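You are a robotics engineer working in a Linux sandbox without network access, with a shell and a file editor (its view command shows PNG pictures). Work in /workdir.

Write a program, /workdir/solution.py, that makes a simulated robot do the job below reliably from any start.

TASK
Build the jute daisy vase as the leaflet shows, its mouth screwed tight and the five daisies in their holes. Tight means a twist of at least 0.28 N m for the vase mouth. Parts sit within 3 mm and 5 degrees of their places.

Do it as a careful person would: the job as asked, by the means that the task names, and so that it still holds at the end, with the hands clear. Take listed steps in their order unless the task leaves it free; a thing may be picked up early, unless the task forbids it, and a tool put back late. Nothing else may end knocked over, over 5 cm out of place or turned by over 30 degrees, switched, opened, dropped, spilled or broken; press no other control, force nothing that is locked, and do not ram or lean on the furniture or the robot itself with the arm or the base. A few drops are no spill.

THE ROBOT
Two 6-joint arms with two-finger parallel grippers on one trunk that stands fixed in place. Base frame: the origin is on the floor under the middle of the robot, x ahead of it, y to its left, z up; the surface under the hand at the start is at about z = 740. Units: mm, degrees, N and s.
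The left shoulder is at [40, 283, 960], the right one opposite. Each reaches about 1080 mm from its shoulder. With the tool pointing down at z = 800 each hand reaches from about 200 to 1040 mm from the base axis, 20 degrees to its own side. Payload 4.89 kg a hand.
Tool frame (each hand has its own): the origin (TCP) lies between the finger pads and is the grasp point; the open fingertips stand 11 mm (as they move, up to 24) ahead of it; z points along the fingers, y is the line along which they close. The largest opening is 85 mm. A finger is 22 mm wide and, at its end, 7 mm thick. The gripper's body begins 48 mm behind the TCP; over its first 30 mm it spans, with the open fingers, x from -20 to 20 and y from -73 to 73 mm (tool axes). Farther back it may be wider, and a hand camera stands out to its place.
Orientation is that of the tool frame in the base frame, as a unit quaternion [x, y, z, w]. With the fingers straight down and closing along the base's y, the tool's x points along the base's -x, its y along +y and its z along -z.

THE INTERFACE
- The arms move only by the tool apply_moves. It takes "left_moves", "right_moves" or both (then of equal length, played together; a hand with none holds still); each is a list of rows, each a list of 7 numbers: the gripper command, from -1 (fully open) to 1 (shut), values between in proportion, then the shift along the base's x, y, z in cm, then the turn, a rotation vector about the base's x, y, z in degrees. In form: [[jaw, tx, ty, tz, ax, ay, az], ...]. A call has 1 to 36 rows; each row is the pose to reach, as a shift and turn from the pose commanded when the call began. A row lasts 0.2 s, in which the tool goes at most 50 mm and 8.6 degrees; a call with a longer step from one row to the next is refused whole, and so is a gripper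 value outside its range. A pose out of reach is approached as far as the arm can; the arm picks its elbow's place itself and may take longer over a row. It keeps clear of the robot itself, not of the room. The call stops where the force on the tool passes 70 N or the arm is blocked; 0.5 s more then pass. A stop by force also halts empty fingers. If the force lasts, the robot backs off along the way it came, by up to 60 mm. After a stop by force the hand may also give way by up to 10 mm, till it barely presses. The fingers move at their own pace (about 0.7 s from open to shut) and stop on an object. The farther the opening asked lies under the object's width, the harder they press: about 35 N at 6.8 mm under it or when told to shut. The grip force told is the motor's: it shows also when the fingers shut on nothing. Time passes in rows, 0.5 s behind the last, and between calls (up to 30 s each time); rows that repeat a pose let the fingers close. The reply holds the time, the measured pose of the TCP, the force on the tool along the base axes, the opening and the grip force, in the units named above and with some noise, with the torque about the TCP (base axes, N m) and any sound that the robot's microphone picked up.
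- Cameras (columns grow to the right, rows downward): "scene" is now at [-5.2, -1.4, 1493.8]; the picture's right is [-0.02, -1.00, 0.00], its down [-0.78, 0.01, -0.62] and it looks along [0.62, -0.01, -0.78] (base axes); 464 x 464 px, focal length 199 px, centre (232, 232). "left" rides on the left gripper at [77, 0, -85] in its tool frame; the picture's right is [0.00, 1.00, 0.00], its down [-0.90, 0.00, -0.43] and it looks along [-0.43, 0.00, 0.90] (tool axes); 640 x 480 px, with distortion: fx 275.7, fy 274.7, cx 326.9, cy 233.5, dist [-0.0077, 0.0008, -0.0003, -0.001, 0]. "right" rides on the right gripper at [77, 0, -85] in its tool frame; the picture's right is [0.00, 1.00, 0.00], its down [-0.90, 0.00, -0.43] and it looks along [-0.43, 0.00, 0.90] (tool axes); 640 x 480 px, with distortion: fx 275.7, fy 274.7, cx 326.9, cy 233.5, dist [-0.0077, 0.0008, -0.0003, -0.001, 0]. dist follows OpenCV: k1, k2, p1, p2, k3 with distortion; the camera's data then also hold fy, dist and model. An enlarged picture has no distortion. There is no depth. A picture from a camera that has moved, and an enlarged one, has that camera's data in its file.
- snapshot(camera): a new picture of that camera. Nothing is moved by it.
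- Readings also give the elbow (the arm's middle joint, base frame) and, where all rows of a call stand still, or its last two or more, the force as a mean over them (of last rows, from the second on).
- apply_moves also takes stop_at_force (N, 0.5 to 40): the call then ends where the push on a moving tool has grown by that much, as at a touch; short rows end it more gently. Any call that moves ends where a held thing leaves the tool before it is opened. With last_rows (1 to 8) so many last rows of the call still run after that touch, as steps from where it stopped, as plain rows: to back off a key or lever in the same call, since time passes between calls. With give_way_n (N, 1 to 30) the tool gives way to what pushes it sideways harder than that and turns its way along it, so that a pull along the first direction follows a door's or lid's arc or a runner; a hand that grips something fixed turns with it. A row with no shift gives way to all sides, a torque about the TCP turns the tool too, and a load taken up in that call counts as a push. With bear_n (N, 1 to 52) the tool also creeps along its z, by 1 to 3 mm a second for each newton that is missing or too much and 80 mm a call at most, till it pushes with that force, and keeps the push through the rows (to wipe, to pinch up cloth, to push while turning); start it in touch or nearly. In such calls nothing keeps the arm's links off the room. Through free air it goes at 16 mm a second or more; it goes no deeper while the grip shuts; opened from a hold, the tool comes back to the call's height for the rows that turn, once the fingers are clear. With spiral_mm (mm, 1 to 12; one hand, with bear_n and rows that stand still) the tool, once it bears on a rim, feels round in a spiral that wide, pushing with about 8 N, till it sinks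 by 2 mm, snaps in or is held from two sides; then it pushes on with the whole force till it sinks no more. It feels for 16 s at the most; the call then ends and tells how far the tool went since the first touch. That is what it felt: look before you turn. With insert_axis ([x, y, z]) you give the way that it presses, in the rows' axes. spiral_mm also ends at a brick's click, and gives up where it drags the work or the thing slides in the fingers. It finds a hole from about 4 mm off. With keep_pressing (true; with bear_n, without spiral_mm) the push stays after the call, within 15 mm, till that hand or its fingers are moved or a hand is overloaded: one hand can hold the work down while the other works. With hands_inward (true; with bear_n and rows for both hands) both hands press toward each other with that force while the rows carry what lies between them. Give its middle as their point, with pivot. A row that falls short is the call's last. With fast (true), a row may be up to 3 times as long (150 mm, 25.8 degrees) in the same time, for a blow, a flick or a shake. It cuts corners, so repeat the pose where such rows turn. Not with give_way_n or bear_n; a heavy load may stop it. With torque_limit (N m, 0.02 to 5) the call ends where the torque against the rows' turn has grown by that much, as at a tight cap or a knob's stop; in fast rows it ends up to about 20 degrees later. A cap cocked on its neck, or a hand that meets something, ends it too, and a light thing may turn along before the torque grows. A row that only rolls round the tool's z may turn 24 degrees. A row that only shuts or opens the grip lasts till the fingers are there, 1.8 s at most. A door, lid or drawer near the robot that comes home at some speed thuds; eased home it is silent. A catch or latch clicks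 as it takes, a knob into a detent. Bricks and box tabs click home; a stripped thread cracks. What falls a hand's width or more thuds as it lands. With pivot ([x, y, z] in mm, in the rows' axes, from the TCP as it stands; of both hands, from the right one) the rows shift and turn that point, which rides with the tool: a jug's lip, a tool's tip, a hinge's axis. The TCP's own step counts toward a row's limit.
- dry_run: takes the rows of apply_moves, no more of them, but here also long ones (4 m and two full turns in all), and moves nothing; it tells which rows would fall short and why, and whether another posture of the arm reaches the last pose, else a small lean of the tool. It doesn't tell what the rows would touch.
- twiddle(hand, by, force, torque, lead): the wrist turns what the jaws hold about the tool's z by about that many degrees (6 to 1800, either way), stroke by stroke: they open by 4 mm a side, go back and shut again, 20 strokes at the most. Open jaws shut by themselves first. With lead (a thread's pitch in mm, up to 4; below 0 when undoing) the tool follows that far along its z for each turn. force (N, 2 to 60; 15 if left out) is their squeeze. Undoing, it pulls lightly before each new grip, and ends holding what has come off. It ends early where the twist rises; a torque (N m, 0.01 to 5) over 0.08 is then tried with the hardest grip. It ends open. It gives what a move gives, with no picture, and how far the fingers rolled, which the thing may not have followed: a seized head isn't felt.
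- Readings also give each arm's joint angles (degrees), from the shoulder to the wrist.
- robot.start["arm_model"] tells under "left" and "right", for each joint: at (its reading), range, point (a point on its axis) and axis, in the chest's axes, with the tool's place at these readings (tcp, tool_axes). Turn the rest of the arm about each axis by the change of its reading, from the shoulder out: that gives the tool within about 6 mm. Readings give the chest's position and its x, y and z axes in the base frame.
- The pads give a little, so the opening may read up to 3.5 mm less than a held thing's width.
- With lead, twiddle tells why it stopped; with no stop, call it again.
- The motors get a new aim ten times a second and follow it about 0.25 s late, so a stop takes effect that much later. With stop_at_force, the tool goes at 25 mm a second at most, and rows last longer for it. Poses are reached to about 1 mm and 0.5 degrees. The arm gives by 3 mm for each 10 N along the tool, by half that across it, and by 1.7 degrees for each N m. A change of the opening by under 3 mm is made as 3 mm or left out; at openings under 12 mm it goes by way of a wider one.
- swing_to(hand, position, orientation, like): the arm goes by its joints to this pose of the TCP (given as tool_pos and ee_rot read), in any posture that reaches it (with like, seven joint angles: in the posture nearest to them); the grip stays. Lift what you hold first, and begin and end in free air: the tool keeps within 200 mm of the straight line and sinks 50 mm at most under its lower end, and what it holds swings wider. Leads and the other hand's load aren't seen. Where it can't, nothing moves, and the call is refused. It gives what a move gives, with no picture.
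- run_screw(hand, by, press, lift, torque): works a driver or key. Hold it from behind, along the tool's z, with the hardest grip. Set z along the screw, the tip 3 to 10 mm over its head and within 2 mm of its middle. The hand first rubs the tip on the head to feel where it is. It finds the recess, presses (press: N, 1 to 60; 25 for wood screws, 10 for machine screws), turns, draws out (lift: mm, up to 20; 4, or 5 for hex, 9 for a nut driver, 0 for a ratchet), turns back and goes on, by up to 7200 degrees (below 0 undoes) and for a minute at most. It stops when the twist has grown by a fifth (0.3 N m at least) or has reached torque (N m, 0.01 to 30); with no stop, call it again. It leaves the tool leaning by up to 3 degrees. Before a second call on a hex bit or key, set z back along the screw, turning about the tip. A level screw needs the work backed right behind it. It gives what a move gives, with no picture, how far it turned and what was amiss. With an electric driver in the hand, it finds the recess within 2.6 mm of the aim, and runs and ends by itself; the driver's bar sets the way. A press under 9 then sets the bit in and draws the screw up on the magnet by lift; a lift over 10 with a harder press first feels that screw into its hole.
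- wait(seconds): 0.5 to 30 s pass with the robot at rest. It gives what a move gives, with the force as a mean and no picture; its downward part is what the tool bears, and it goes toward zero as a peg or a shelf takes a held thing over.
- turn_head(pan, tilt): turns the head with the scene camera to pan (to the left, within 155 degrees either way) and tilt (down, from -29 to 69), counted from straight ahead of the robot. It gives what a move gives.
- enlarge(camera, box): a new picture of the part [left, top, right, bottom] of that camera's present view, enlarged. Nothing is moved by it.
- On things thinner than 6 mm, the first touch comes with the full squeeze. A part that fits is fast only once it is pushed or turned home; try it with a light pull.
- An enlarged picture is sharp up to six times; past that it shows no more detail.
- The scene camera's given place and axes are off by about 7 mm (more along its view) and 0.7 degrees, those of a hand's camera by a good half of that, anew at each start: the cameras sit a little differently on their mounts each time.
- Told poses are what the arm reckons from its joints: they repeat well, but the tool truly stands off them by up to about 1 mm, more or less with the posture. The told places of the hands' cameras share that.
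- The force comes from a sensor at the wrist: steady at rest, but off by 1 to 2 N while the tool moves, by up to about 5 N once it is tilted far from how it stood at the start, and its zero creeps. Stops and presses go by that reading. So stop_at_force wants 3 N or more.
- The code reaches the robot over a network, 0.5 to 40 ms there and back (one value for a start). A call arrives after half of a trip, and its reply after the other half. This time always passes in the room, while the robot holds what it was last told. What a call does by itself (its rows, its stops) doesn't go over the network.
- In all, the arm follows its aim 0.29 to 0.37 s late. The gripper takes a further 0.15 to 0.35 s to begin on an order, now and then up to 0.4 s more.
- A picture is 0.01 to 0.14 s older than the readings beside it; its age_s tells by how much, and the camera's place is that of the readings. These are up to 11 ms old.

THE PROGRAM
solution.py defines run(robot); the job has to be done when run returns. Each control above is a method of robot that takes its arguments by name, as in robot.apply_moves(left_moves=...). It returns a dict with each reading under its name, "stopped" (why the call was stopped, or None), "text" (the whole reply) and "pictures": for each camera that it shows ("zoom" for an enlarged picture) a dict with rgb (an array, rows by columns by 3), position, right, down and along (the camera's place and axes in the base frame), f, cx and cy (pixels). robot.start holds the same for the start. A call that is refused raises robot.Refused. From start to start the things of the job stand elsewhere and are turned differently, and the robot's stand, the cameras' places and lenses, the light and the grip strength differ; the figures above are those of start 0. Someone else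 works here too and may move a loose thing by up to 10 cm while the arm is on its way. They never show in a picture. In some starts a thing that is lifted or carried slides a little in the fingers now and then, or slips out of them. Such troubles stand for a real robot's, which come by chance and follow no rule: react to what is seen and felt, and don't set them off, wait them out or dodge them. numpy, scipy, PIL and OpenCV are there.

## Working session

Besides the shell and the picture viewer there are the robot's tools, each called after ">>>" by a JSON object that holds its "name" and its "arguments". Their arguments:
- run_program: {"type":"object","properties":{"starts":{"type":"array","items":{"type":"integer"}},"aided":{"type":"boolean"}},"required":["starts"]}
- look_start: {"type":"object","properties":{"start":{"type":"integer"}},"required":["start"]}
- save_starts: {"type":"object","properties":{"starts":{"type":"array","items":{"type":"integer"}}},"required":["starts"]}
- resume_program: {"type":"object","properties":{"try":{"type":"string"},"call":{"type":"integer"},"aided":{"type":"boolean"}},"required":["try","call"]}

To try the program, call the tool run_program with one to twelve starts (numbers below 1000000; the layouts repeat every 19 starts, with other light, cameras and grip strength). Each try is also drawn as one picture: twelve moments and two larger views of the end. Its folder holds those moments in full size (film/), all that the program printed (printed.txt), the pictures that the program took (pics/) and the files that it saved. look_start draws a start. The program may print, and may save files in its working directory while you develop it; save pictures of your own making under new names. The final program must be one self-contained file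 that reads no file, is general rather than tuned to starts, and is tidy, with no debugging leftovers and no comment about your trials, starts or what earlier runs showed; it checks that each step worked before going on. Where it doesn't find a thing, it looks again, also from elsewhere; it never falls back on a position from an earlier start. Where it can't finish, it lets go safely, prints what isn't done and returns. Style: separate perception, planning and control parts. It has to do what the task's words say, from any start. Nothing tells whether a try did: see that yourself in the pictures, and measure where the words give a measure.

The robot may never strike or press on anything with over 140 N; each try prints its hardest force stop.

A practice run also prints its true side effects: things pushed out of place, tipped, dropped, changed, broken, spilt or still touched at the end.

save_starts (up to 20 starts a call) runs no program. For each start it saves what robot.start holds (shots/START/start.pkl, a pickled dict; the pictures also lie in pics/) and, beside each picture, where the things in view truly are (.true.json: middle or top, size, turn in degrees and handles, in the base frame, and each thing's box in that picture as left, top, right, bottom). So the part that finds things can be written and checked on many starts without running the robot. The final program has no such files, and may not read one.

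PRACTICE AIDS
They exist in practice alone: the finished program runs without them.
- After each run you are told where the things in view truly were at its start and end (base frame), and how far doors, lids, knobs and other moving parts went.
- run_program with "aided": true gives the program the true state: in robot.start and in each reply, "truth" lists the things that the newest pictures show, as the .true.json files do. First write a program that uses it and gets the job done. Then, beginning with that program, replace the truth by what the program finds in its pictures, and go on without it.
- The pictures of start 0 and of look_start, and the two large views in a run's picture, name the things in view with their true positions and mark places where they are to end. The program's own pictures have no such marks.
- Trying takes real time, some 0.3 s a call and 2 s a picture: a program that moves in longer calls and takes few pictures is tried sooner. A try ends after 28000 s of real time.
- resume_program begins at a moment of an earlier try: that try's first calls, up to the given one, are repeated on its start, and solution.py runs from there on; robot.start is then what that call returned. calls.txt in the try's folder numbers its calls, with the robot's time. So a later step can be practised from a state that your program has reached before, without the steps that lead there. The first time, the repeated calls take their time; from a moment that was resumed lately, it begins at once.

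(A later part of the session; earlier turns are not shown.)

>>> {"name": "run_program", "arguments": {"starts": [0], "aided": true}}

```text
start 0: the program ran to its end; ended at 10 s after 8 calls; force stops 0; side effects: none; picture: runs/003_start0/film.png
truly, at the start (base frame, mm): green wound ring middle [570.0, 66.0, 758.0], turned -9.0 degrees; cream wound ring middle [702.0, 185.0, 758.0], turned 89.0 degrees; red wound ring middle [595.0, 287.0, 758.0], turned -134.0 degrees; beige wound ring middle [769.0, 263.0, 758.0], turned -133.0 degrees; purple wound ring middle [750.0, 343.0, 758.0], turned -89.0 degrees; five-hole stem block middle [570.0, -192.0, 762.0], turned -164.0 degrees; short twine daisy middle [743.0, -329.0, 749.0], turned 133.0 degrees; short twine daisy middle [771.0, 28.0, 764.0], turned -154.0 degrees; middling twine daisy middle [764.0, -63.0, 788.0], turned -104.0 degrees; middling twine daisy middle [697.0, -205.0, 758.0], turned 3.0 degrees; tall twine daisy middle [729.0, -146.0, 803.0], turned -90.0 degrees; vase mouth middle [579.0, -42.0, 764.0], turned 10.0 degrees; vase foot middle [675.0, 55.0, 812.0], turned -90.0 degrees; project board middle [675.0, 55.0, 756.0], turned -90.0 degrees; light switch rocker middle [1085.0, -470.0, 1193.0], turned to 7.0 degrees (shut -7.0, open 7.0)
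truly, at the end (base frame, mm): green wound ring middle [570.0, 66.0, 758.0], turned -9.0 degrees; cream wound ring middle [702.0, 185.0, 758.0], turned 89.0 degrees; red wound ring middle [595.0, 287.0, 758.0], turned -134.0 degrees; beige wound ring middle [769.0, 263.0, 758.0], turned -133.0 degrees; purple wound ring middle [750.0, 343.0, 758.0], turned -89.0 degrees; five-hole stem block middle [570.0, -192.0, 762.0], turned -164.0 degrees; short twine daisy middle [743.0, -329.0, 749.0], turned 133.0 degrees; short twine daisy middle [771.0, 28.0, 764.0], turned -154.0 degrees; middling twine daisy middle [764.0, -63.0, 788.0], turned -104.0 degrees; middling twine daisy middle [697.0, -205.0, 758.0], turned 3.0 degrees; tall twine daisy middle [729.0, -146.0, 803.0], turned -90.0 degrees; vase mouth middle [579.0, -42.0, 764.0], turned 10.0 degrees; vase foot middle [675.0, 55.0, 812.0], turned -90.0 degrees; project board middle [675.0, 55.0, 756.0], turned -90.0 degrees; vase leaflet middle [942.0, 172.0, 873.0], turned -94.0 degrees; light switch rocker middle [1085.0, -470.0, 1193.0], turned to 7.0 degrees (shut -7.0, open 7.0)
truly, parts that move: light switch rocker turns from -7 (shut) to 7 (open) degrees: 7 at the start, 7 to 7 on the way, 7 at the end
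0, -190.0]
chest position: [0.0, -0.1, 960.0]
chest axes: [[1.0, 0.0001, 0.0], [-0.0001, 1.0, -0.0001], [0.0, 0.0001, 1.0]]
head pan, tilt: [-1.0, 51.4] dict_keys([])
4.64 times; it has an f, cx and cy of its own
{'position': array([-5.2000e+00, -1.2000e+00,  1.4938e+03]), 'right': array([-1.720e-02, -9.999e-01,  1.000e-04]), 'down': array([-0.7817,  0.0134, -0.6235]), 'along': array([ 0.6234, -0.0108, -0.7818]), 'f': 925.3, 'cx': 380.5, 'cy': 519.7, 'age_s': 0.043, 'rgb': (464, 464, 3)}
{'position': array([-5.2000e+00, -1.2000e+00,  1.4938e+03]), 'right': array([-1.720e-02, -9.999e-01,  1.000e-04]), 'down': array([-0.7817,  0.0134, -0.6235]), 'along': array([ 0.6234, -0.0107, -0.7818]), 'f': 1156.6, 'cx': 417.6, 'cy': 649.6, 'age_s': 0.03, 'rgb': (464, 464, 3)}
{'position': array([-5.2000e+00, -1.3000e+00,  1.4938e+03]), 'right': array([-1.720e-02, -9.999e-01,  1.000e-04]), 'down': array([-0.7817,  0.0134, -0.6235]), 'along': array([ 0.6234, -0.0107, -0.7818]), 'f': 578.3, 'cx': 266.8, 'cy': 266.8, 'age_s': 0.017, 'rgb': (464, 464, 3)}
clock: 4.5
left_tool_pos: [719.8, 99.7, 1000.4]
left_ee_rot: [-0.001, 0.906, 0.0, 0.423]
left_ft_force: [0.4, 0.7, 0.2]
left_ft_torque: [-0.12, 0.04, 0.0]
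left_finger_gap: 85.2
left_grasp_force: 0.1
left_joint angles: [20.5, 27.1, 0.0, 103.9, 179.2, 105.7, 13.6]
left_elbow: [239.1, 345.0, 1338.0]
right_tool_pos: [696.0, -395.0, 1016.9]
right_ee_rot: [0.0, 1.0, 0.001, 0.001]
right_ft_force: [0.2, 0.2, 0.0]
right_ft_torque: [-0.02, 0.03, -0.01]
right_finger_gap: 85.2
right_grasp_force: 0.0
right_joint angles: [-10.0, 19.7, 0.0, 85.3, 105.1, 89.9, -9.9]
right_elbow: [202.0, -438.0, 1359.9]
chest position: [0.0, -0.3, 960.0]
chest axes: [[1.0, -0.0001, 0.0], [0.0001, 1.0, 0.0], [0.0, 0.0, 1.0]]
head pan, tilt: [-1.0, 51.4]
clock: 9.7
left_tool_pos: [720.4, 99.9, 950.2]
left_ee_rot: [0.707, 0.0, 0.707, 0.002]
left_ft_force: [2.0, 0.5, 0.7]
left_ft_torque: [-0.08, 0.04, 0.09]
left_finger_gap: 85.2
left_grasp_force: 0.1
left_joint angles: [22.6, 32.0, 0.0, 101.6, 43.6, -112.4, 0.1]
left_elbow: [264.9, 327.0, 1320.1]
right_tool_pos: [696.1, -394.7, 1016.9]
right_ee_rot: [0.0, 1.0, 0.001, 0.001]
right_ft_force: [0.2, 0.3, -0.1]
right_ft_torque: [-0.04, 0.04, 0.0]
right_finger_gap: 85.2
right_grasp_force: 0.0
right_joint angles: [-9.9, 19.7, 0.0, 85.3, 105.1, 89.9, -9.9]
right_elbow: [202.0, -438.0, 1359.9]
chest position: [0.0, -0.2, 960.0]
chest axes: [[1.0, 0.0, 0.0], [0.0, 1.0, 0.0], [0.0, 0.0, 1.0]]
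head pan, tilt: [-1.0, 51.4]
```

```bash
cd /workdir; ls -R runs/003_start0; cat runs/003_start0/calls.txt; head -c 6000 runs/003_start0/printed.txt
```

```text
runs/003_start0:
calls.txt
film
film.png
pics
printed.txt
solution.py

runs/003_start0/film:
00_0s.png
01_0s.png
02_0s.png
03_10s.png
04_10s.png
05_10s.png
06_10s.png
07_10s.png
08_10s.png
09_10s.png
10_10s.png
11_10s.png

runs/003_start0/pics:
000_left.json
000_left.png
000_right.json
000_right.png
000_scene.json
000_scene.png
002_zoom.json
002_zoom.png
003_zoom.json
003_zoom.png
004_zoom.json
004_zoom.png
006_left.json
006_left.png
009_left.json
009_left.png
1 1.9 s apply_moves
2 2.0 s enlarge
3 2.0 s enlarge
4 2.0 s enlarge
5 4.5 s swing_to
6 4.5 s snapshot
7 9.7 s swing_to
8 9.7 s snapshot
[{'name': 'green wound ring', 'centre': [570.0, 66.0, 758.0], 'size': [47.0, 47.0, 19.0], 'yaw': -9.0, 'tilt': 0, 'foot_top_z': [749.0, 768.0]}, {'name': 'cream wound ring', 'centre': [702.0, 185.0, 758.0], 'size': [55.0, 55.0, 19.0], 'yaw': 89.0, 'tilt': 0, 'foot_top_z': [749.0, 768.0]}, {'name': 'red wound ring', 'centre': [595.0, 287.0, 758.0], 'size': [59.0, 59.0, 19.0], 'yaw': -134.0, 'tilt': 0, 'foot_top_z': [749.0, 768.0]}, {'name': 'beige wound ring', 'centre': [769.0, 263.0, 758.0], 'size': [52.0, 52.0, 19.0], 'yaw': -133.0, 'tilt': 0, 'foot_top_z': [749.0, 768.0]}, {'name': 'purple wound ring', 'centre': [750.0, 343.0, 758.0], 'size': [43.0, 43.0, 19.0], 'yaw': -89.0, 'tilt': 0, 'foot_top_z': [749.0, 768.0]}, {'name': 'five-hole stem block', 'centre': [570.0, -192.0, 762.0], 'size': [50.0, 50.0, 26.0], 'yaw': -164.0, 'tilt': 0, 'foot_top_z': [749.0, 775.0]}, {'name': 'short twine daisy', 'centre': [743.0, -329.0, 749.0], 'size': [29.0, 29.0, 57.0], 'yaw': 133.0, 'tilt': 75, 'foot_top_z': [725.0, 773.0]}, {'name':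 'short twine daisy', 'centre': [771.0, 28.0, 764.0], 'size': [29.0, 29.0, 57.0], 'yaw': -154.0, 'tilt': 90, 'foot_top_z': [745.0, 782.0]}, {'name': 'middling twine daisy', 'centre': [764.0, -63.0, 788.0], 'size': [29.0, 29.0, 79.0], 'yaw': -104.0, 'tilt': 180, 'foot_top_z': [749.0, 828.0]}, {'name': 'middling twine daisy', 'centre': [697.0, -205.0, 758.0], 'size': [29.0, 29.0, 79.0], 'yaw': 3.0, 'tilt': 80, 'foot_top_z': [734.0, 781.0]}, {'name': 'tall twine daisy', 'centre': [729.0, -146.0, 803.0], 'size': [42.0, 42.0, 103.0], 'yaw': -90.0, 'tilt': 2, 'foot_top_z': [750.0, 855.0]}, {'name': 'vase mouth', 'centre': [579.0, -42.0, 764.0], 'size': [60.0, 60.0, 30.0], 'yaw': 10.0, 'tilt': 0, 'foot_top_z': [749.0, 779.0]}, {'name': 'vase foot', 'centre': [675.0, 55.0, 812.0], 'size': [84.0, 84.0, 126.0], 'yaw': -90.0, 'tilt': 0, 'foot_top_z': [749.0, 875.0]}, {'name': 'project board', 'centre': [675.0, 55.0, 756.0], 'size': [660.0, 220.0, 33.0], 'yaw': -90.0, 'tilt': 0, 'foot_top_z': [740.0, 773.0]}, {'name': 'light switch rocker', 'centre': [1085.0, -470.0, 1193.0], 'handles': [[1085.0, -470.0, 1173.0]], 'moves': 'turns', 'axis': [0.0, -1.0, 0.0], 'pivot': [1086.0, -470.0, 1193.0], 'now': 7.0, 'shut_open': [-7.0, 7.0]}]
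clock: 1.9
left_tool_pos: [517.2, 456.8, 1081.7]
left_ee_rot: [0.0, 1.0, -0.002, 0.001]
left_ft_force: [-0.4, 0.1, -0.3]
left_ft_torque: [-0.01, -0.07, 0.0]
left_finger_gap: 85.2
left_grasp_force: 0.0
left_joint angles: [-21.7, -6.6, 0.0, 105.2, 98.5, 89.8, -21.7]
left_elbow: [17.1, 395.1, 1381.9]
right_tool_pos: [696.2, -394.6, 1017.0]
right_ee_rot: [0.0, 1.0, 0.001, 0.002]
right_ft_force: [0.3, -0.3, 0.1]
right_ft_torque: [0.05, 0.05, 0.0]
right_finger_gap: 85.2
right_grasp_force: 0.1
right_joint angles: [-10.0, 19.7, 0.0, 85.3, 105.1, 89.9, -9.9]
right_elbow: [202.0, -438.0, 1359.9]
left joints allow a turn about the tool's z of: [150.0, -190.0]
chest position: [0.0, -0.1, 960.0]
chest axes: [[1.0, 0.0001, 0.0], [-0.0001, 1.0, -0.0001], [0.0, 0.0001, 1.0]]
head pan, tilt: [-1.0, 51.4] dict_keys([])
4.64 times; it has an f, cx and cy of its own
{'position': array([-5.2000e+00, -1.2000e+00,  1.4938e+03]), 'right': array([-1.720e-02, -9.999e-01,  1.000e-04]), 'down': array([-0.7817,  0.0134, -0.6235]), 'along': array([ 0.6234, -0.0108, -0.7818]), 'f': 925.3, 'cx': 380.5, 'cy': 519.7, 'age_s': 0.043, 'rgb': (464, 464, 3)}
{'position': array([-5.2000e+00, -1.2000e+00,  1.4938e+03]), 'right': array([-1.720e-02, -9.999e-01,  1.000e-04]), 'down': array([-0.7817,  0.0134, -0.6235]), 'along': array([ 0.6234, -0.0107, -0.7818]), 'f': 1156.6, 'cx': 417.6, 'cy': 649.6, 'age_s': 0.03, 'rgb': (464, 464, 3)}
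{'position': array([-5.2000e+00, -1.3000e+00,  1.4938e+03]), 'right': array([-1.720e-02, -9.999e-01,  1.000e-04]), 'down': array([-0.7817,  0.0134, -0.6235]), 'along': array([ 0.6234, -0.0107, -0.7818]), 'f': 578.3, 'cx': 266.8, 'cy': 266.8, 'age_s': 0.017, 'rgb': (464, 464, 3)}
clock: 4.5
left_tool_pos: [719.8, 99.7, 1000.4]
left_ee_rot: [-0.001, 0.906, 0.0, 0.423]
left_ft_force: [0.4, 0.7, 0.2]
left_ft_torque: [-0.12, 0.04, 0.0]
left_finger_gap: 85.2
left_grasp_force: 0.1
left_joint angles: [20.5, 27.1, 0.0, 103.9, 179.2, 105.7, 13.6]
left_elbow: [239.1, 345.0, 1338.0]
right_tool_pos: [696.0, -395.0, 1016.9]
right_ee_rot: [0.0, 1.0, 0.001, 0.001]
right_ft_force: [0.2, 0.2, 0.0]
right_ft_torque: [-0.02, 0.03, -0.01]
right_finger_gap: 85.2
right_grasp_force: 0.0
right_joint angles: [-10.0, 19.7, 0.0, 85.3, 105.1, 89.9, -9.9]
right_elbow: [202.0, -438.0, 1359.9]
chest position: [0.0, -0.3, 960.0]
chest axes: [[1.0, -0.0001, 0.0], [0.0001, 1.0, 0.0], [0.0, 0.0, 1.0]]
head pan, tilt: [-1.0, 51.4]
clock: 9.7
left_tool_pos: [720.4, 99.9, 950.2]
left_ee_rot: [0.707, 0.0, 0.707, 0.002]
left_ft_force: [2.0, 0.5, 0.7]
left_ft_torque: [-0.08, 0.04, 0.09]
left_finger_gap: 85.2
left_grasp_force: 0.1
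left_joint angles: [22.6, 32.0, 0.0, 101.6, 43.6, -112.4, 0.1]
left_elbow: [264.9, 327.0, 1320.1]
right_tool_pos: [696.1, -394.7, 1016.9]
right_ee_rot: [0.0, 1.0, 0.001, 0.001]
right_ft_force: [0.2, 0.3, -0.1]
right_ft_torque: [-0.04, 0.04, 0.0]
right_finger_gap: 85.2
right_grasp_force: 0.0
right_joint angles: [-9.9, 19.7, 0.0, 85.3, 105.1, 89.9, -9.9]
right_elbow: [202.0, -438.0, 1359.9]
chest position: [0.0, -0.2, 960.0]
chest axes: [[1.0, 0.0, 0.0], [0.0, 1.0, 0.0], [0.0, 0.0, 1.0]]
head pan, tilt: [-1.0, 51.4]
```

View /workdir/runs/003_start0/film.png

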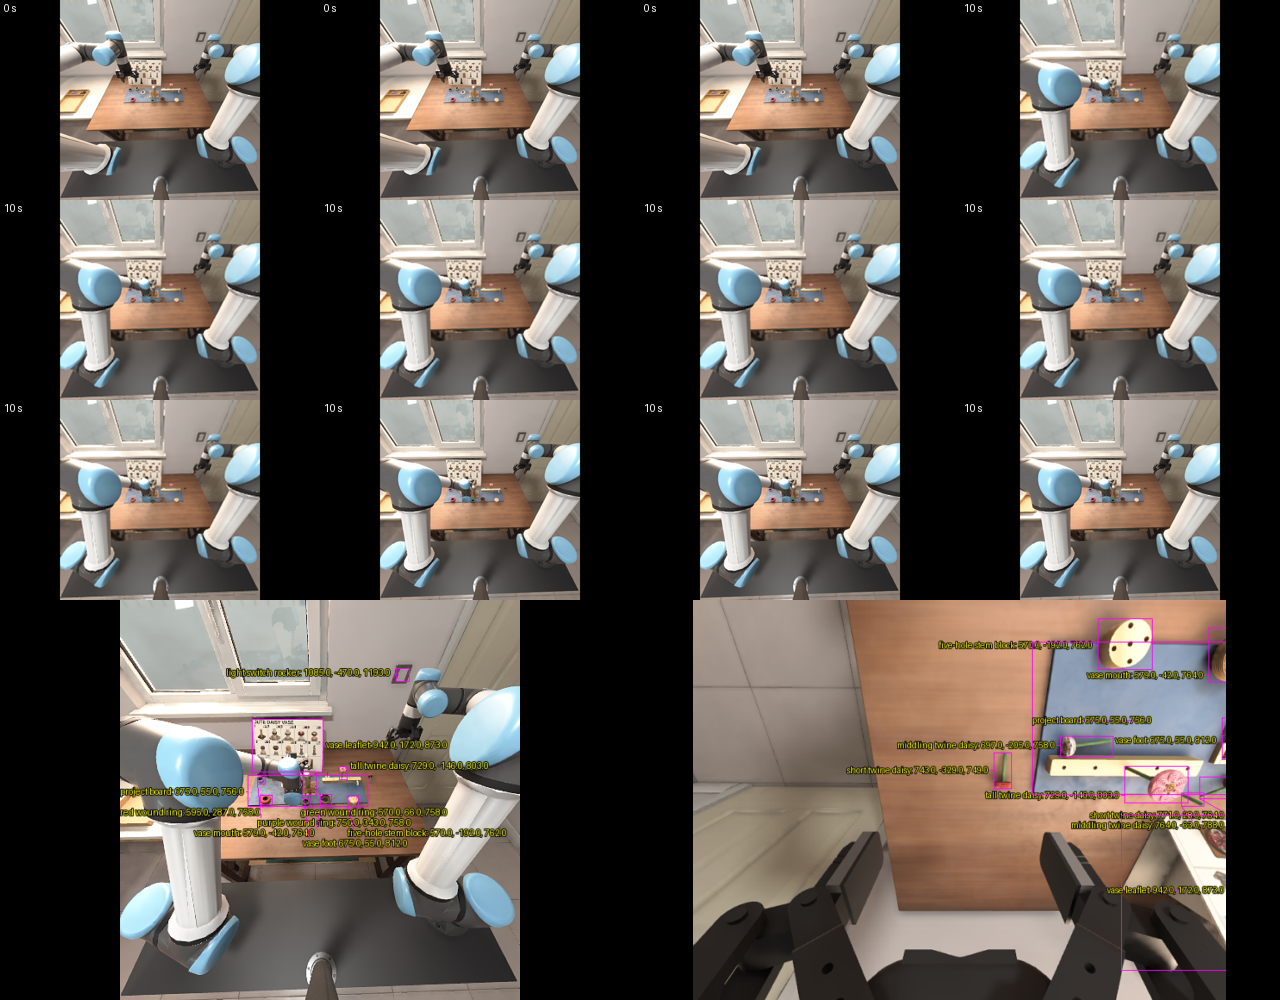

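View /workdir/runs/003_start0/pics/002_zoom.png

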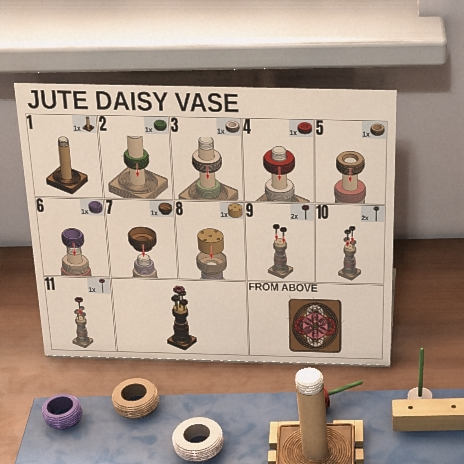

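View /workdir/runs/003_start0/pics/009_left.png

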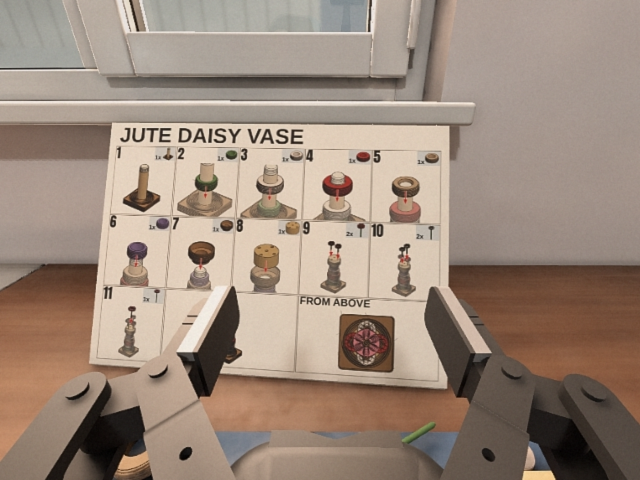

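View /workdir/runs/003_start0/pics/004_zoom.png

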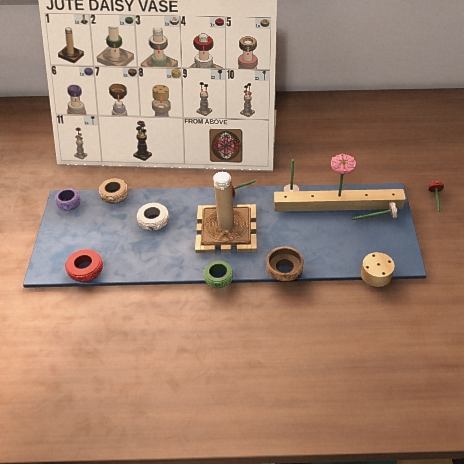

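```bash
cd /workdir; cat > solution.py <<'E'
import numpy as np, cv2
from scipy.spatial.transform import Rotation as R
def run(robot):
    Rm=R.from_euler('y',-90,degrees=True)*R.from_euler('z',180,degrees=True)*R.from_quat([0,1,0,0])
    r=robot.swing_to(hand='left',position=[720,100,950],orientation=list(Rm.as_quat())); print(r['text'])
    for b in ([100,140,240,225],[230,140,370,225],[320,140,460,225],[95,210,235,295],[225,210,365,295],[290,215,370,295],[365,215,445,295],[85,280,185,365],[320,305,420,380]):
        r=robot.enlarge(camera='left',box=b); print(r['text'], r['pictures']['zoom']['rgb'].shape)
    r=robot.apply_moves(left_moves=[[-1,0,2*i,0,0,0,0] for i in range(1,4)])
    r=robot.enlarge(camera='left',box=[220,280,350,380])
    Rm=R.from_euler('y',-70,degrees=True)*R.from_euler('z',180,degrees=True)*R.from_quat([0,1,0,0])
    r=robot.swing_to(hand='left',position=[520,55,810],orientation=list(Rm.as_quat())); print(r['text'])
    r=robot.snapshot(camera='left')
    r=robot.enlarge(camera='left',box=[220,20,440,240])
E
```

```text
(no output)
```

>>> {"name": "run_program", "arguments": {"starts": [0]}}

```text
start 0: the program ran to its end; ended at 8 s after 15 calls; force stops 0; side effects: none; picture: runs/004_start0/film.png
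truly, at the start (base frame, mm): green wound ring middle [570.0, 66.0, 758.0], turned -9.0 degrees; cream wound ring middle [702.0, 185.0, 758.0], turned 89.0 degrees; red wound ring middle [595.0, 287.0, 758.0], turned -134.0 degrees; beige wound ring middle [769.0, 263.0, 758.0], turned -133.0 degrees; purple wound ring middle [750.0, 343.0, 758.0], turned -89.0 degrees; five-hole stem block middle [570.0, -192.0, 762.0], turned -164.0 degrees; short twine daisy middle [743.0, -329.0, 749.0], turned 133.0 degrees; short twine daisy middle [771.0, 28.0, 764.0], turned -154.0 degrees; middling twine daisy middle [764.0, -63.0, 788.0], turned -104.0 degrees; middling twine daisy middle [697.0, -205.0, 758.0], turned 3.0 degrees; tall twine daisy middle [729.0, -146.0, 803.0], turned -90.0 degrees; vase mouth middle [579.0, -42.0, 764.0], turned 10.0 degrees; vase foot middle [675.0, 55.0, 812.0], turned -90.0 degrees; project board middle [675.0, 55.0, 756.0], turned -90.0 degrees; light switch rocker middle [1085.0, -470.0, 1193.0], turned to 7.0 degrees (shut -7.0, open 7.0)
truly, at the end (base frame, mm): green wound ring middle [570.0, 66.0, 758.0], turned -9.0 degrees; cream wound ring middle [702.0, 185.0, 758.0], turned 89.0 degrees; red wound ring middle [595.0, 287.0, 758.0], turned -134.0 degrees; beige wound ring middle [769.0, 263.0, 758.0], turned -133.0 degrees; purple wound ring middle [750.0, 343.0, 758.0], turned -89.0 degrees; five-hole stem block middle [570.0, -192.0, 762.0], turned -164.0 degrees; short twine daisy middle [743.0, -329.0, 749.0], turned 133.0 degrees; short twine daisy middle [771.0, 28.0, 764.0], turned -154.0 degrees; middling twine daisy middle [764.0, -63.0, 788.0], turned -104.0 degrees; middling twine daisy middle [697.0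, -205.0, 758.0], turned 3.0 degrees; tall twine daisy middle [729.0, -146.0, 803.0], turned -90.0 degrees; vase mouth middle [579.0, -42.0, 764.0], turned 10.0 degrees; vase foot middle [675.0, 55.0, 812.0], turned -90.0 degrees; project board middle [675.0, 55.0, 756.0], turned -90.0 degrees; vase leaflet middle [942.0, 172.0, 873.0], turned -94.0 degrees; light switch rocker middle [1085.0, -470.0, 1193.0], turned to 7.0 degrees (shut -7.0, open 7.0)
truly, parts that move: light switch rocker turns from -7 (shut) to 7 (open) degrees: 7 at the start, 7 to 7 on the way, 7 at the end
clock: 4.9
left_tool_pos: [719.8, 100.0, 949.9]
left_ee_rot: [0.708, -0.001, 0.706, 0.001]
left_ft_force: [1.4, 0.5, 0.3]
left_ft_torque: [-0.08, -0.02, 0.1]
left_finger_gap: 85.2
left_grasp_force: 0.0
left_joint angles: [22.6, 31.9, 0.0, 101.6, 43.3, -112.5, 0.1]
left_elbow: [265.1, 327.1, 1320.9]
right_tool_pos: [696.2, -394.7, 1016.9]
right_ee_rot: [0.0, 1.0, 0.001, 0.001]
right_ft_force: [0.2, 0.0, -0.1]
right_ft_torque: [0.0, 0.03, 0.01]
right_finger_gap: 85.2
right_grasp_force: 0.1
right_joint angles: [-9.9, 19.7, 0.0, 85.3, 105.1, 89.9, -9.9]
right_elbow: [202.0, -438.0, 1359.9]
chest position: [0.0, -0.2, 960.0]
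chest axes: [[1.0, 0.0, 0.0], [0.0, 1.0, 0.0], [0.0, 0.0, 1.0]]
head pan, tilt: [-1.0, 51.4]
4.55 times; it has an f, cx and cy of its own (480, 640, 3)
4.57 times; it has an f, cx and cy of its own (480, 640, 3)
4.55 times; it has an f, cx and cy of its own (480, 640, 3)
4.55 times; it has an f, cx and cy of its own (480, 640, 3)
4.57 times; it has an f, cx and cy of its own (480, 640, 3)
5.97 times; it has an f, cx and cy of its own (480, 640, 3)
5.96 times; it has an f, cx and cy of its own (480, 640, 3)
5.58 times; it has an f, cx and cy of its own (480, 640, 3)
6.33 times; it has an f, cx and cy of its own (480, 640, 3)
clock: 7.8
left_tool_pos: [519.7, 55.0, 809.6]
left_ee_rot: [0.817, -0.001, 0.576, 0.001]
left_ft_force: [1.7, 1.3, -0.4]
left_ft_torque: [-0.11, -0.02, -0.04]
left_finger_gap: 85.2
left_grasp_force: 0.1
left_joint angles: [39.5, 34.3, 0.0, 112.8, 32.4, -126.6, 15.4]
left_elbow: [241.0, 262.0, 1310.9]
right_tool_pos: [695.8, -395.0, 1016.9]
right_ee_rot: [0.0, 1.0, 0.001, 0.001]
right_ft_force: [0.5, -0.2, 0.0]
right_ft_torque: [0.04, 0.07, 0.01]
right_finger_gap: 85.2
right_grasp_force: 0.2
right_joint angles: [-10.0, 19.6, 0.0, 85.4, 105.1, 89.9, -9.9]
right_elbow: [202.0, -438.0, 1359.9]
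chest position: [-0.1, -0.2, 960.0]
chest axes: [[1.0, 0.0, 0.0], [0.0, 1.0, 0.0], [0.0, 0.0, 1.0]]
head pan, tilt: [-1.0, 51.4]
```

```bash
cd /workdir; ls runs/004_start0/pics/*.png; cat > mont.py <<'E'
import sys,cv2,numpy as np
def mont(files,cols,out,scale=1.0,label=True):
    ims=[cv2.imread(f) if isinstance(f,str) else f for f in files]
    h=max(i.shape[0] for i in ims); w=max(i.shape[1] for i in ims)
    rows=(len(ims)+cols-1)//cols
    M=np.zeros((rows*h,cols*w,3),np.uint8)
    for k,i in enumerate(ims):
        i=i.copy()
        if label and isinstance(files[k],str): cv2.putText(i,files[k].replace('runs/','').replace('/pics','')[-32:],(3,14),0,0.5,(0,255,255),1)
        M[k//cols*h:k//cols*h+i.shape[0],k%cols*w:k%cols*w+i.shape[1]]=i
    if scale!=1: M=cv2.resize(M,None,fx=scale,fy=scale,interpolation=cv2.INTER_AREA)
    cv2.imwrite(out,M)
if __name__=='__main__':
    mont(sys.argv[4:],int(sys.argv[2]),sys.argv[1],float(sys.argv[3]))
E
P=runs/004_start0/pics; F=($(ls $P/*zoom.png)); python3 mont.py m1.png 2 1 ${F[@]:0:4};  python3 mont.py m2.png 2 1 ${F[@]:5:4}; python3 mont.py m3.png 2 1 ${F[@]:9:2} $(ls $P/*left.png | tail -1)
```

```text
runs/004_start0/pics/000_left.png
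runs/004_start0/pics/000_right.png
runs/004_start0/pics/000_scene.png
runs/004_start0/pics/002_zoom.png
runs/004_start0/pics/003_zoom.png
runs/004_start0/pics/004_zoom.png
runs/004_start0/pics/005_zoom.png
runs/004_start0/pics/006_zoom.png
runs/004_start0/pics/008_zoom.png
runs/004_start0/pics/009_zoom.png
runs/004_start0/pics/010_zoom.png
runs/004_start0/pics/011_zoom.png
runs/004_start0/pics/013_zoom.png
runs/004_start0/pics/015_left.png
runs/004_start0/pics/016_zoom.png
```

View /workdir/m1.png

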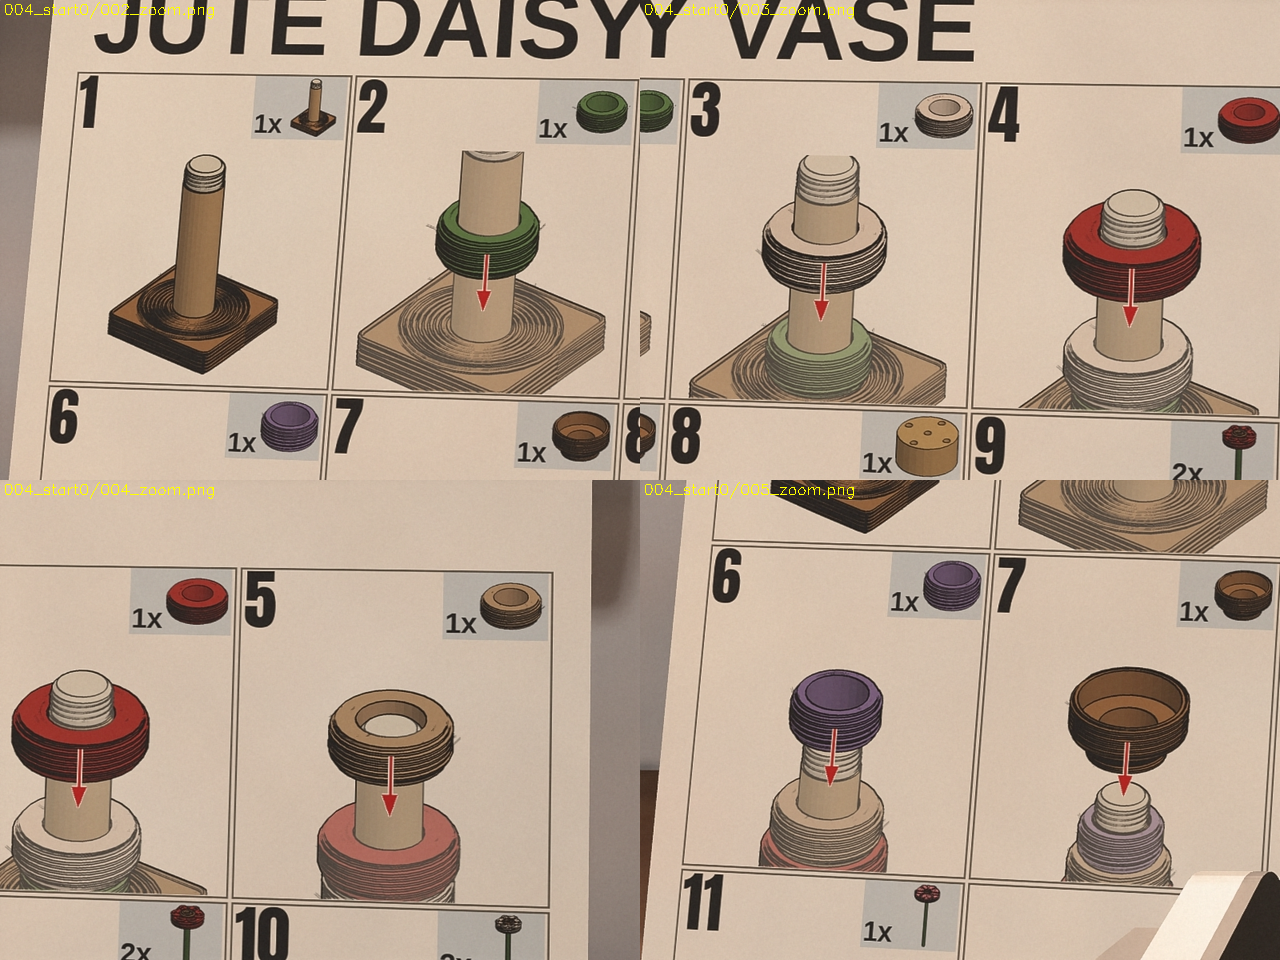

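View /workdir/m2.png

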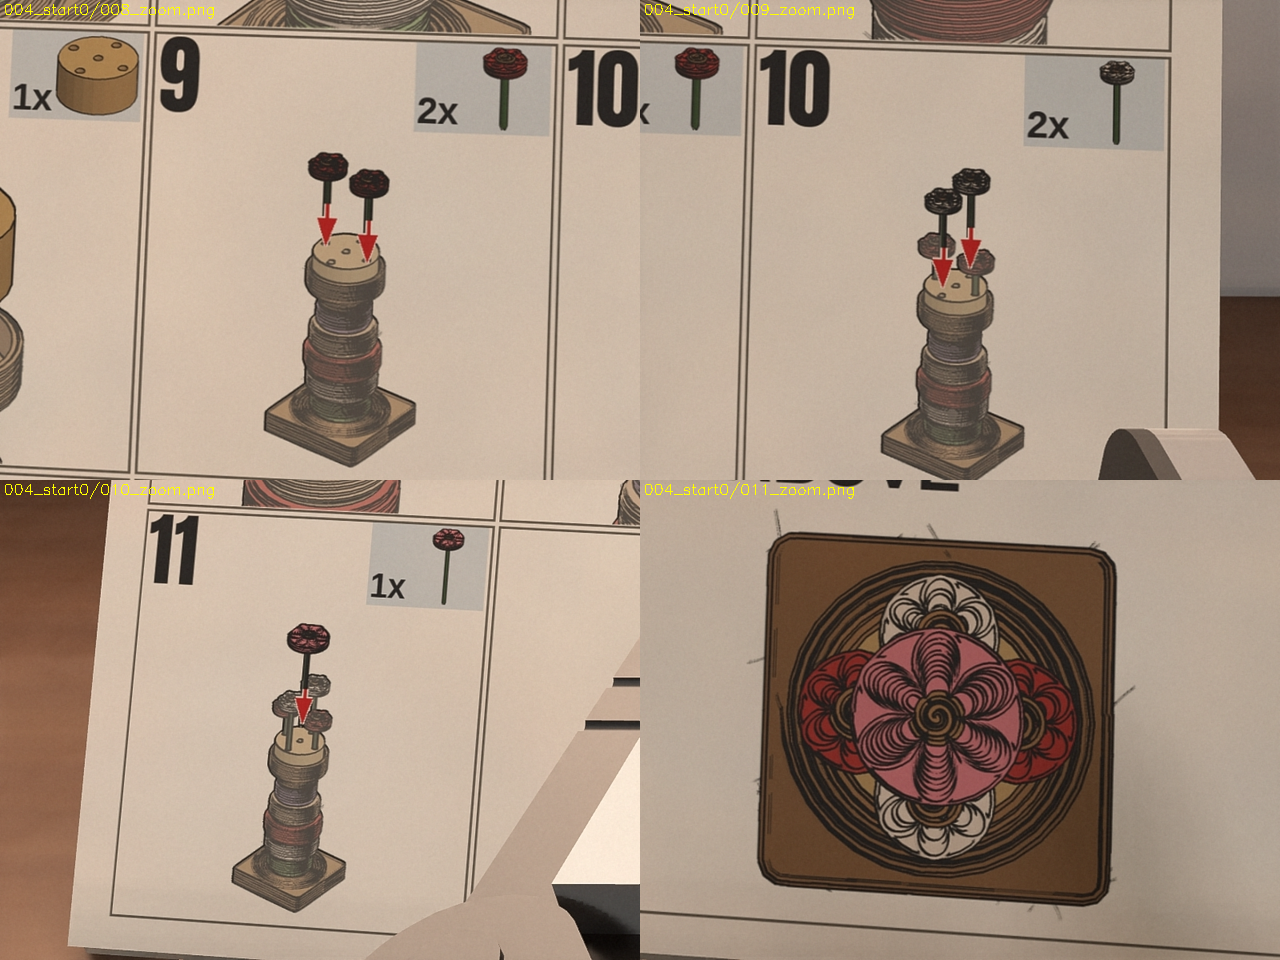

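View /workdir/m3.png

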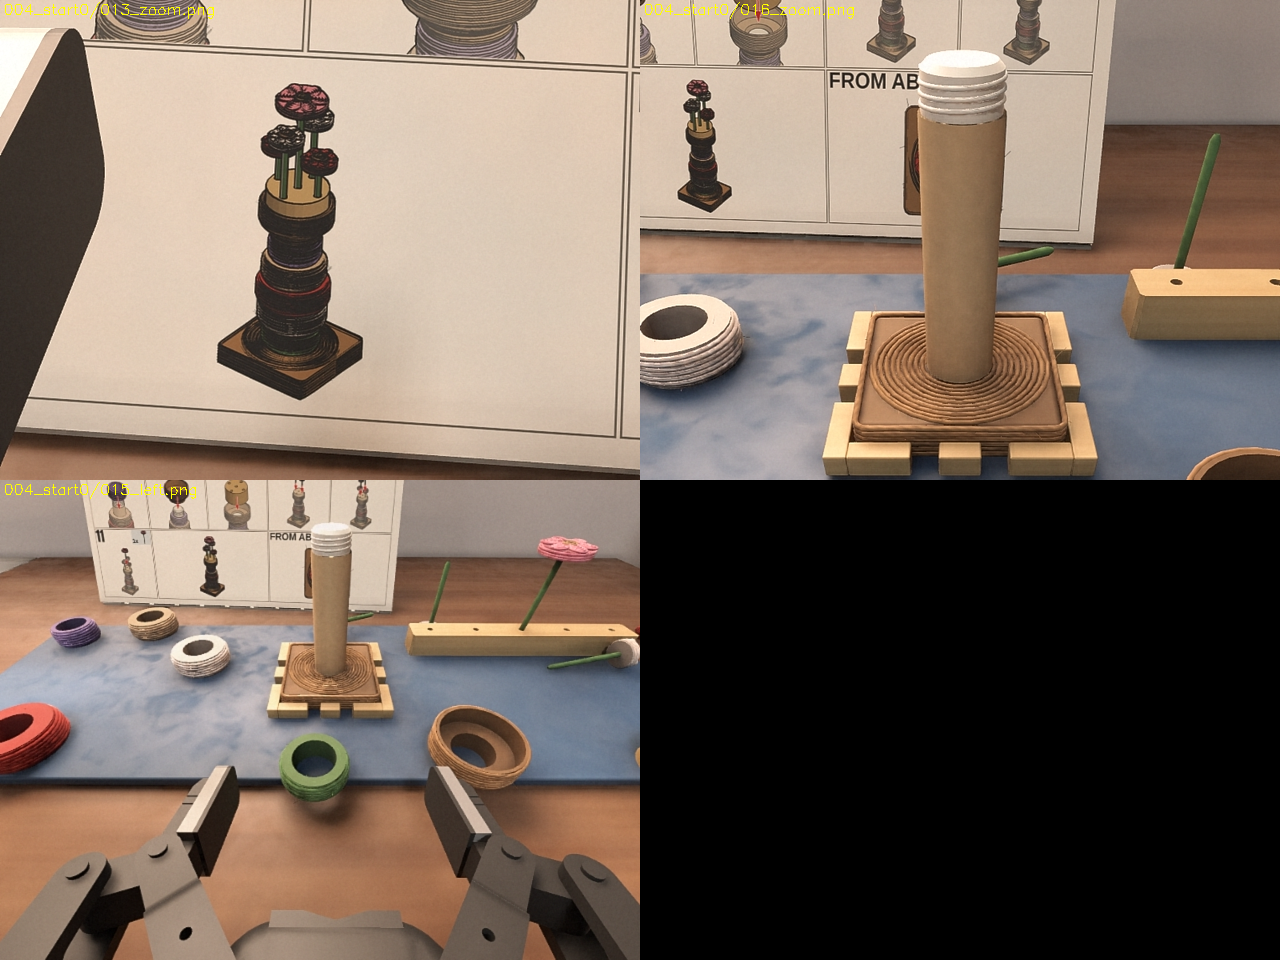

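```bash
cd /workdir; python3 mont.py m1.png 4 0.6 $(for s in 2 3 4 5 6 7 8 9 10 11 12 13 14 15 16 17; do echo shots/$s/pics/000_right.png; done); python3 - <<'E'
import pickle
for s in range(19):
    d=pickle.load(open(f'shots/{s}/start.pkl','rb'))
    for c in ('left','right'):
        p=d['pictures'][c]; print(s,c,p['f'],p['fy'],p['cx'],p['cy'],p['dist'],end=' | ')
    print(d['pictures']['scene']['f'],d['pictures']['scene']['position'])
E
python3 -c "import torch" ; python3 -c "import sklearn"; python3 -c "import matplotlib"; python3 -c "import numba"; python3 -c "import mujoco"; free -g
```

```text
0 left 275.7 274.7 326.9 233.5 [-0.0077  0.0008 -0.0003 -0.001   0.    ] | 0 right 275.7 274.7 326.9 233.5 [-0.0077  0.0008 -0.0003 -0.001   0.    ] | 199.4 [-5.2000e+00 -1.4000e+00  1.4938e+03]
1 left 275.7 274.7 326.9 233.5 [-0.0077  0.0008 -0.0003 -0.001   0.    ] | 1 right 275.7 274.7 326.9 233.5 [-0.0077  0.0008 -0.0003 -0.001   0.    ] | 198.2 [1.2000e+00 2.1000e+00 1.5036e+03]
2 left 275.7 274.7 326.9 233.5 [-0.0077  0.0008 -0.0003 -0.001   0.    ] | 2 right 275.7 274.7 326.9 233.5 [-0.0077  0.0008 -0.0003 -0.001   0.    ] | 195.9 [   9.     2.5 1520. ]
3 left 275.7 274.7 326.9 233.5 [-0.0077  0.0008 -0.0003 -0.001   0.    ] | 3 right 275.7 274.7 326.9 233.5 [-0.0077  0.0008 -0.0003 -0.001   0.    ] | 230.9 [ -12.7  -14.9 1486.7]
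4 left 275.7 274.7 326.9 233.5 [-0.0077  0.0008 -0.0003 -0.001   0.    ] | 4 right 275.7 274.7 326.9 233.5 [-0.0077  0.0008 -0.0003 -0.001   0.    ] | 232.6 [   4.9   14.1 1512.6]
5 left 275.7 274.7 326.9 233.5 [-0.0077  0.0008 -0.0003 -0.001   0.    ] | 5 right 275.7 274.7 326.9 233.5 [-0.0077  0.0008 -0.0003 -0.001   0.    ] | 183.5 [   2.1    2.5 1505.2]
6 left 275.7 274.7 326.9 233.5 [-0.0077  0.0008 -0.0003 -0.001   0.    ] | 6 right 275.7 274.7 326.9 233.5 [-0.0077  0.0008 -0.0003 -0.001   0.    ] | 185.3 [-1.3000e+00  9.9000e+00  1.5003e+03]
7 left 275.7 274.7 326.9 233.5 [-0.0077  0.0008 -0.0003 -0.001   0.    ] | 7 right 275.7 274.7 326.9 233.5 [-0.0077  0.0008 -0.0003 -0.001   0.    ] | 218.7 [  -2.3    3.7 1498.1]
8 left 275.7 274.7 326.9 233.5 [-0.0077  0.0008 -0.0003 -0.001   0.    ] | 8 right 275.7 274.7 326.9 233.5 [-0.0077  0.0008 -0.0003 -0.001   0.    ] | 224.0 [   2.3   14.4 1507.6]
9 left 275.7 274.7 326.9 233.5 [-0.0077  0.0008 -0.0003 -0.001   0.    ] | 9 right 275.7 274.7 326.9 233.5 [-0.0077  0.0008 -0.0003 -0.001   0.    ] | 205.2 [ -12.7   10.1 1485.8]
10 left 275.7 274.7 326.9 233.5 [-0.0077  0.0008 -0.0003 -0.001   0.    ] | 10 right 275.7 274.7 326.9 233.5 [-0.0077  0.0008 -0.0003 -0.001   0.    ] | 176.1 [   8.6   12.8 1521.3]
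11 left 275.7 274.7 326.9 233.5 [-0.0077  0.0008 -0.0003 -0.001   0.    ] | 11 right 275.7 274.7 326.9 233.5 [-0.0077  0.0008 -0.0003 -0.001   0.    ] | 203.8 [   5.1    7.6 1511.2]
12 left 275.7 274.7 326.9 233.5 [-0.0077  0.0008 -0.0003 -0.001   0.    ] | 12 right 275.7 274.7 326.9 233.5 [-0.0077  0.0008 -0.0003 -0.001   0.    ] | 190.8 [   5.    -3.4 1510.7]
13 left 275.7 274.7 326.9 233.5 [-0.0077  0.0008 -0.0003 -0.001   0.    ] | 13 right 275.7 274.7 326.9 233.5 [-0.0077  0.0008 -0.0003 -0.001   0.    ] | 240.0 [7.0000e-01 9.1000e+00 1.5035e+03]
14 left 275.7 274.7 326.9 233.5 [-0.0077  0.0008 -0.0003 -0.001   0.    ] | 14 right 275.7 274.7 326.9 233.5 [-0.0077  0.0008 -0.0003 -0.001   0.    ] | 220.7 [   2.3    5.9 1505.7]
15 left 275.7 274.7 326.9 233.5 [-0.0077  0.0008 -0.0003 -0.001   0.    ] | 15 right 275.7 274.7 326.9 233.5 [-0.0077  0.0008 -0.0003 -0.001   0.    ] | 188.5 [-8.0000e-01  2.0000e-01  1.5001e+03]
16 left 275.7 274.7 326.9 233.5 [-0.0077  0.0008 -0.0003 -0.001   0.    ] | 16 right 275.7 274.7 326.9 233.5 [-0.0077  0.0008 -0.0003 -0.001   0.    ] | 203.9 [  -2.9   -4.8 1497.4]
17 left 275.7 274.7 326.9 233.5 [-0.0077  0.0008 -0.0003 -0.001   0.    ] | 17 right 275.7 274.7 326.9 233.5 [-0.0077  0.0008 -0.0003 -0.001   0.    ] | 210.7 [  -8.4    3.9 1488.4]
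18 left 275.7 274.7 326.9 233.5 [-0.0077  0.0008 -0.0003 -0.001   0.    ] | 18 right 275.7 274.7 326.9 233.5 [-0.0077  0.0008 -0.0003 -0.001   0.    ] | 186.4 [1.1000e+00 3.0000e+00 1.5033e+03]
               total        used        free      shared  buff/cache   available
Mem:               3           0           3           0           0           3
Swap:              0           0           0Traceback (most recent call last):
  File "<string>", line 1, in <module>
    import torch
ModuleNotFoundError: No module named 'torch'
Traceback (most recent call last):
  File "<string>", line 1, in <module>
    import sklearn
ModuleNotFoundError: No module named 'sklearn'
Traceback (most recent call last):
  File "<string>", line 1, in <module>
    import matplotlib
ModuleNotFoundError: No module named 'matplotlib'
Traceback (most recent call last):
  File "<string>", line 1, in <module>
    import numba
ModuleNotFoundError: No module named 'numba'
```

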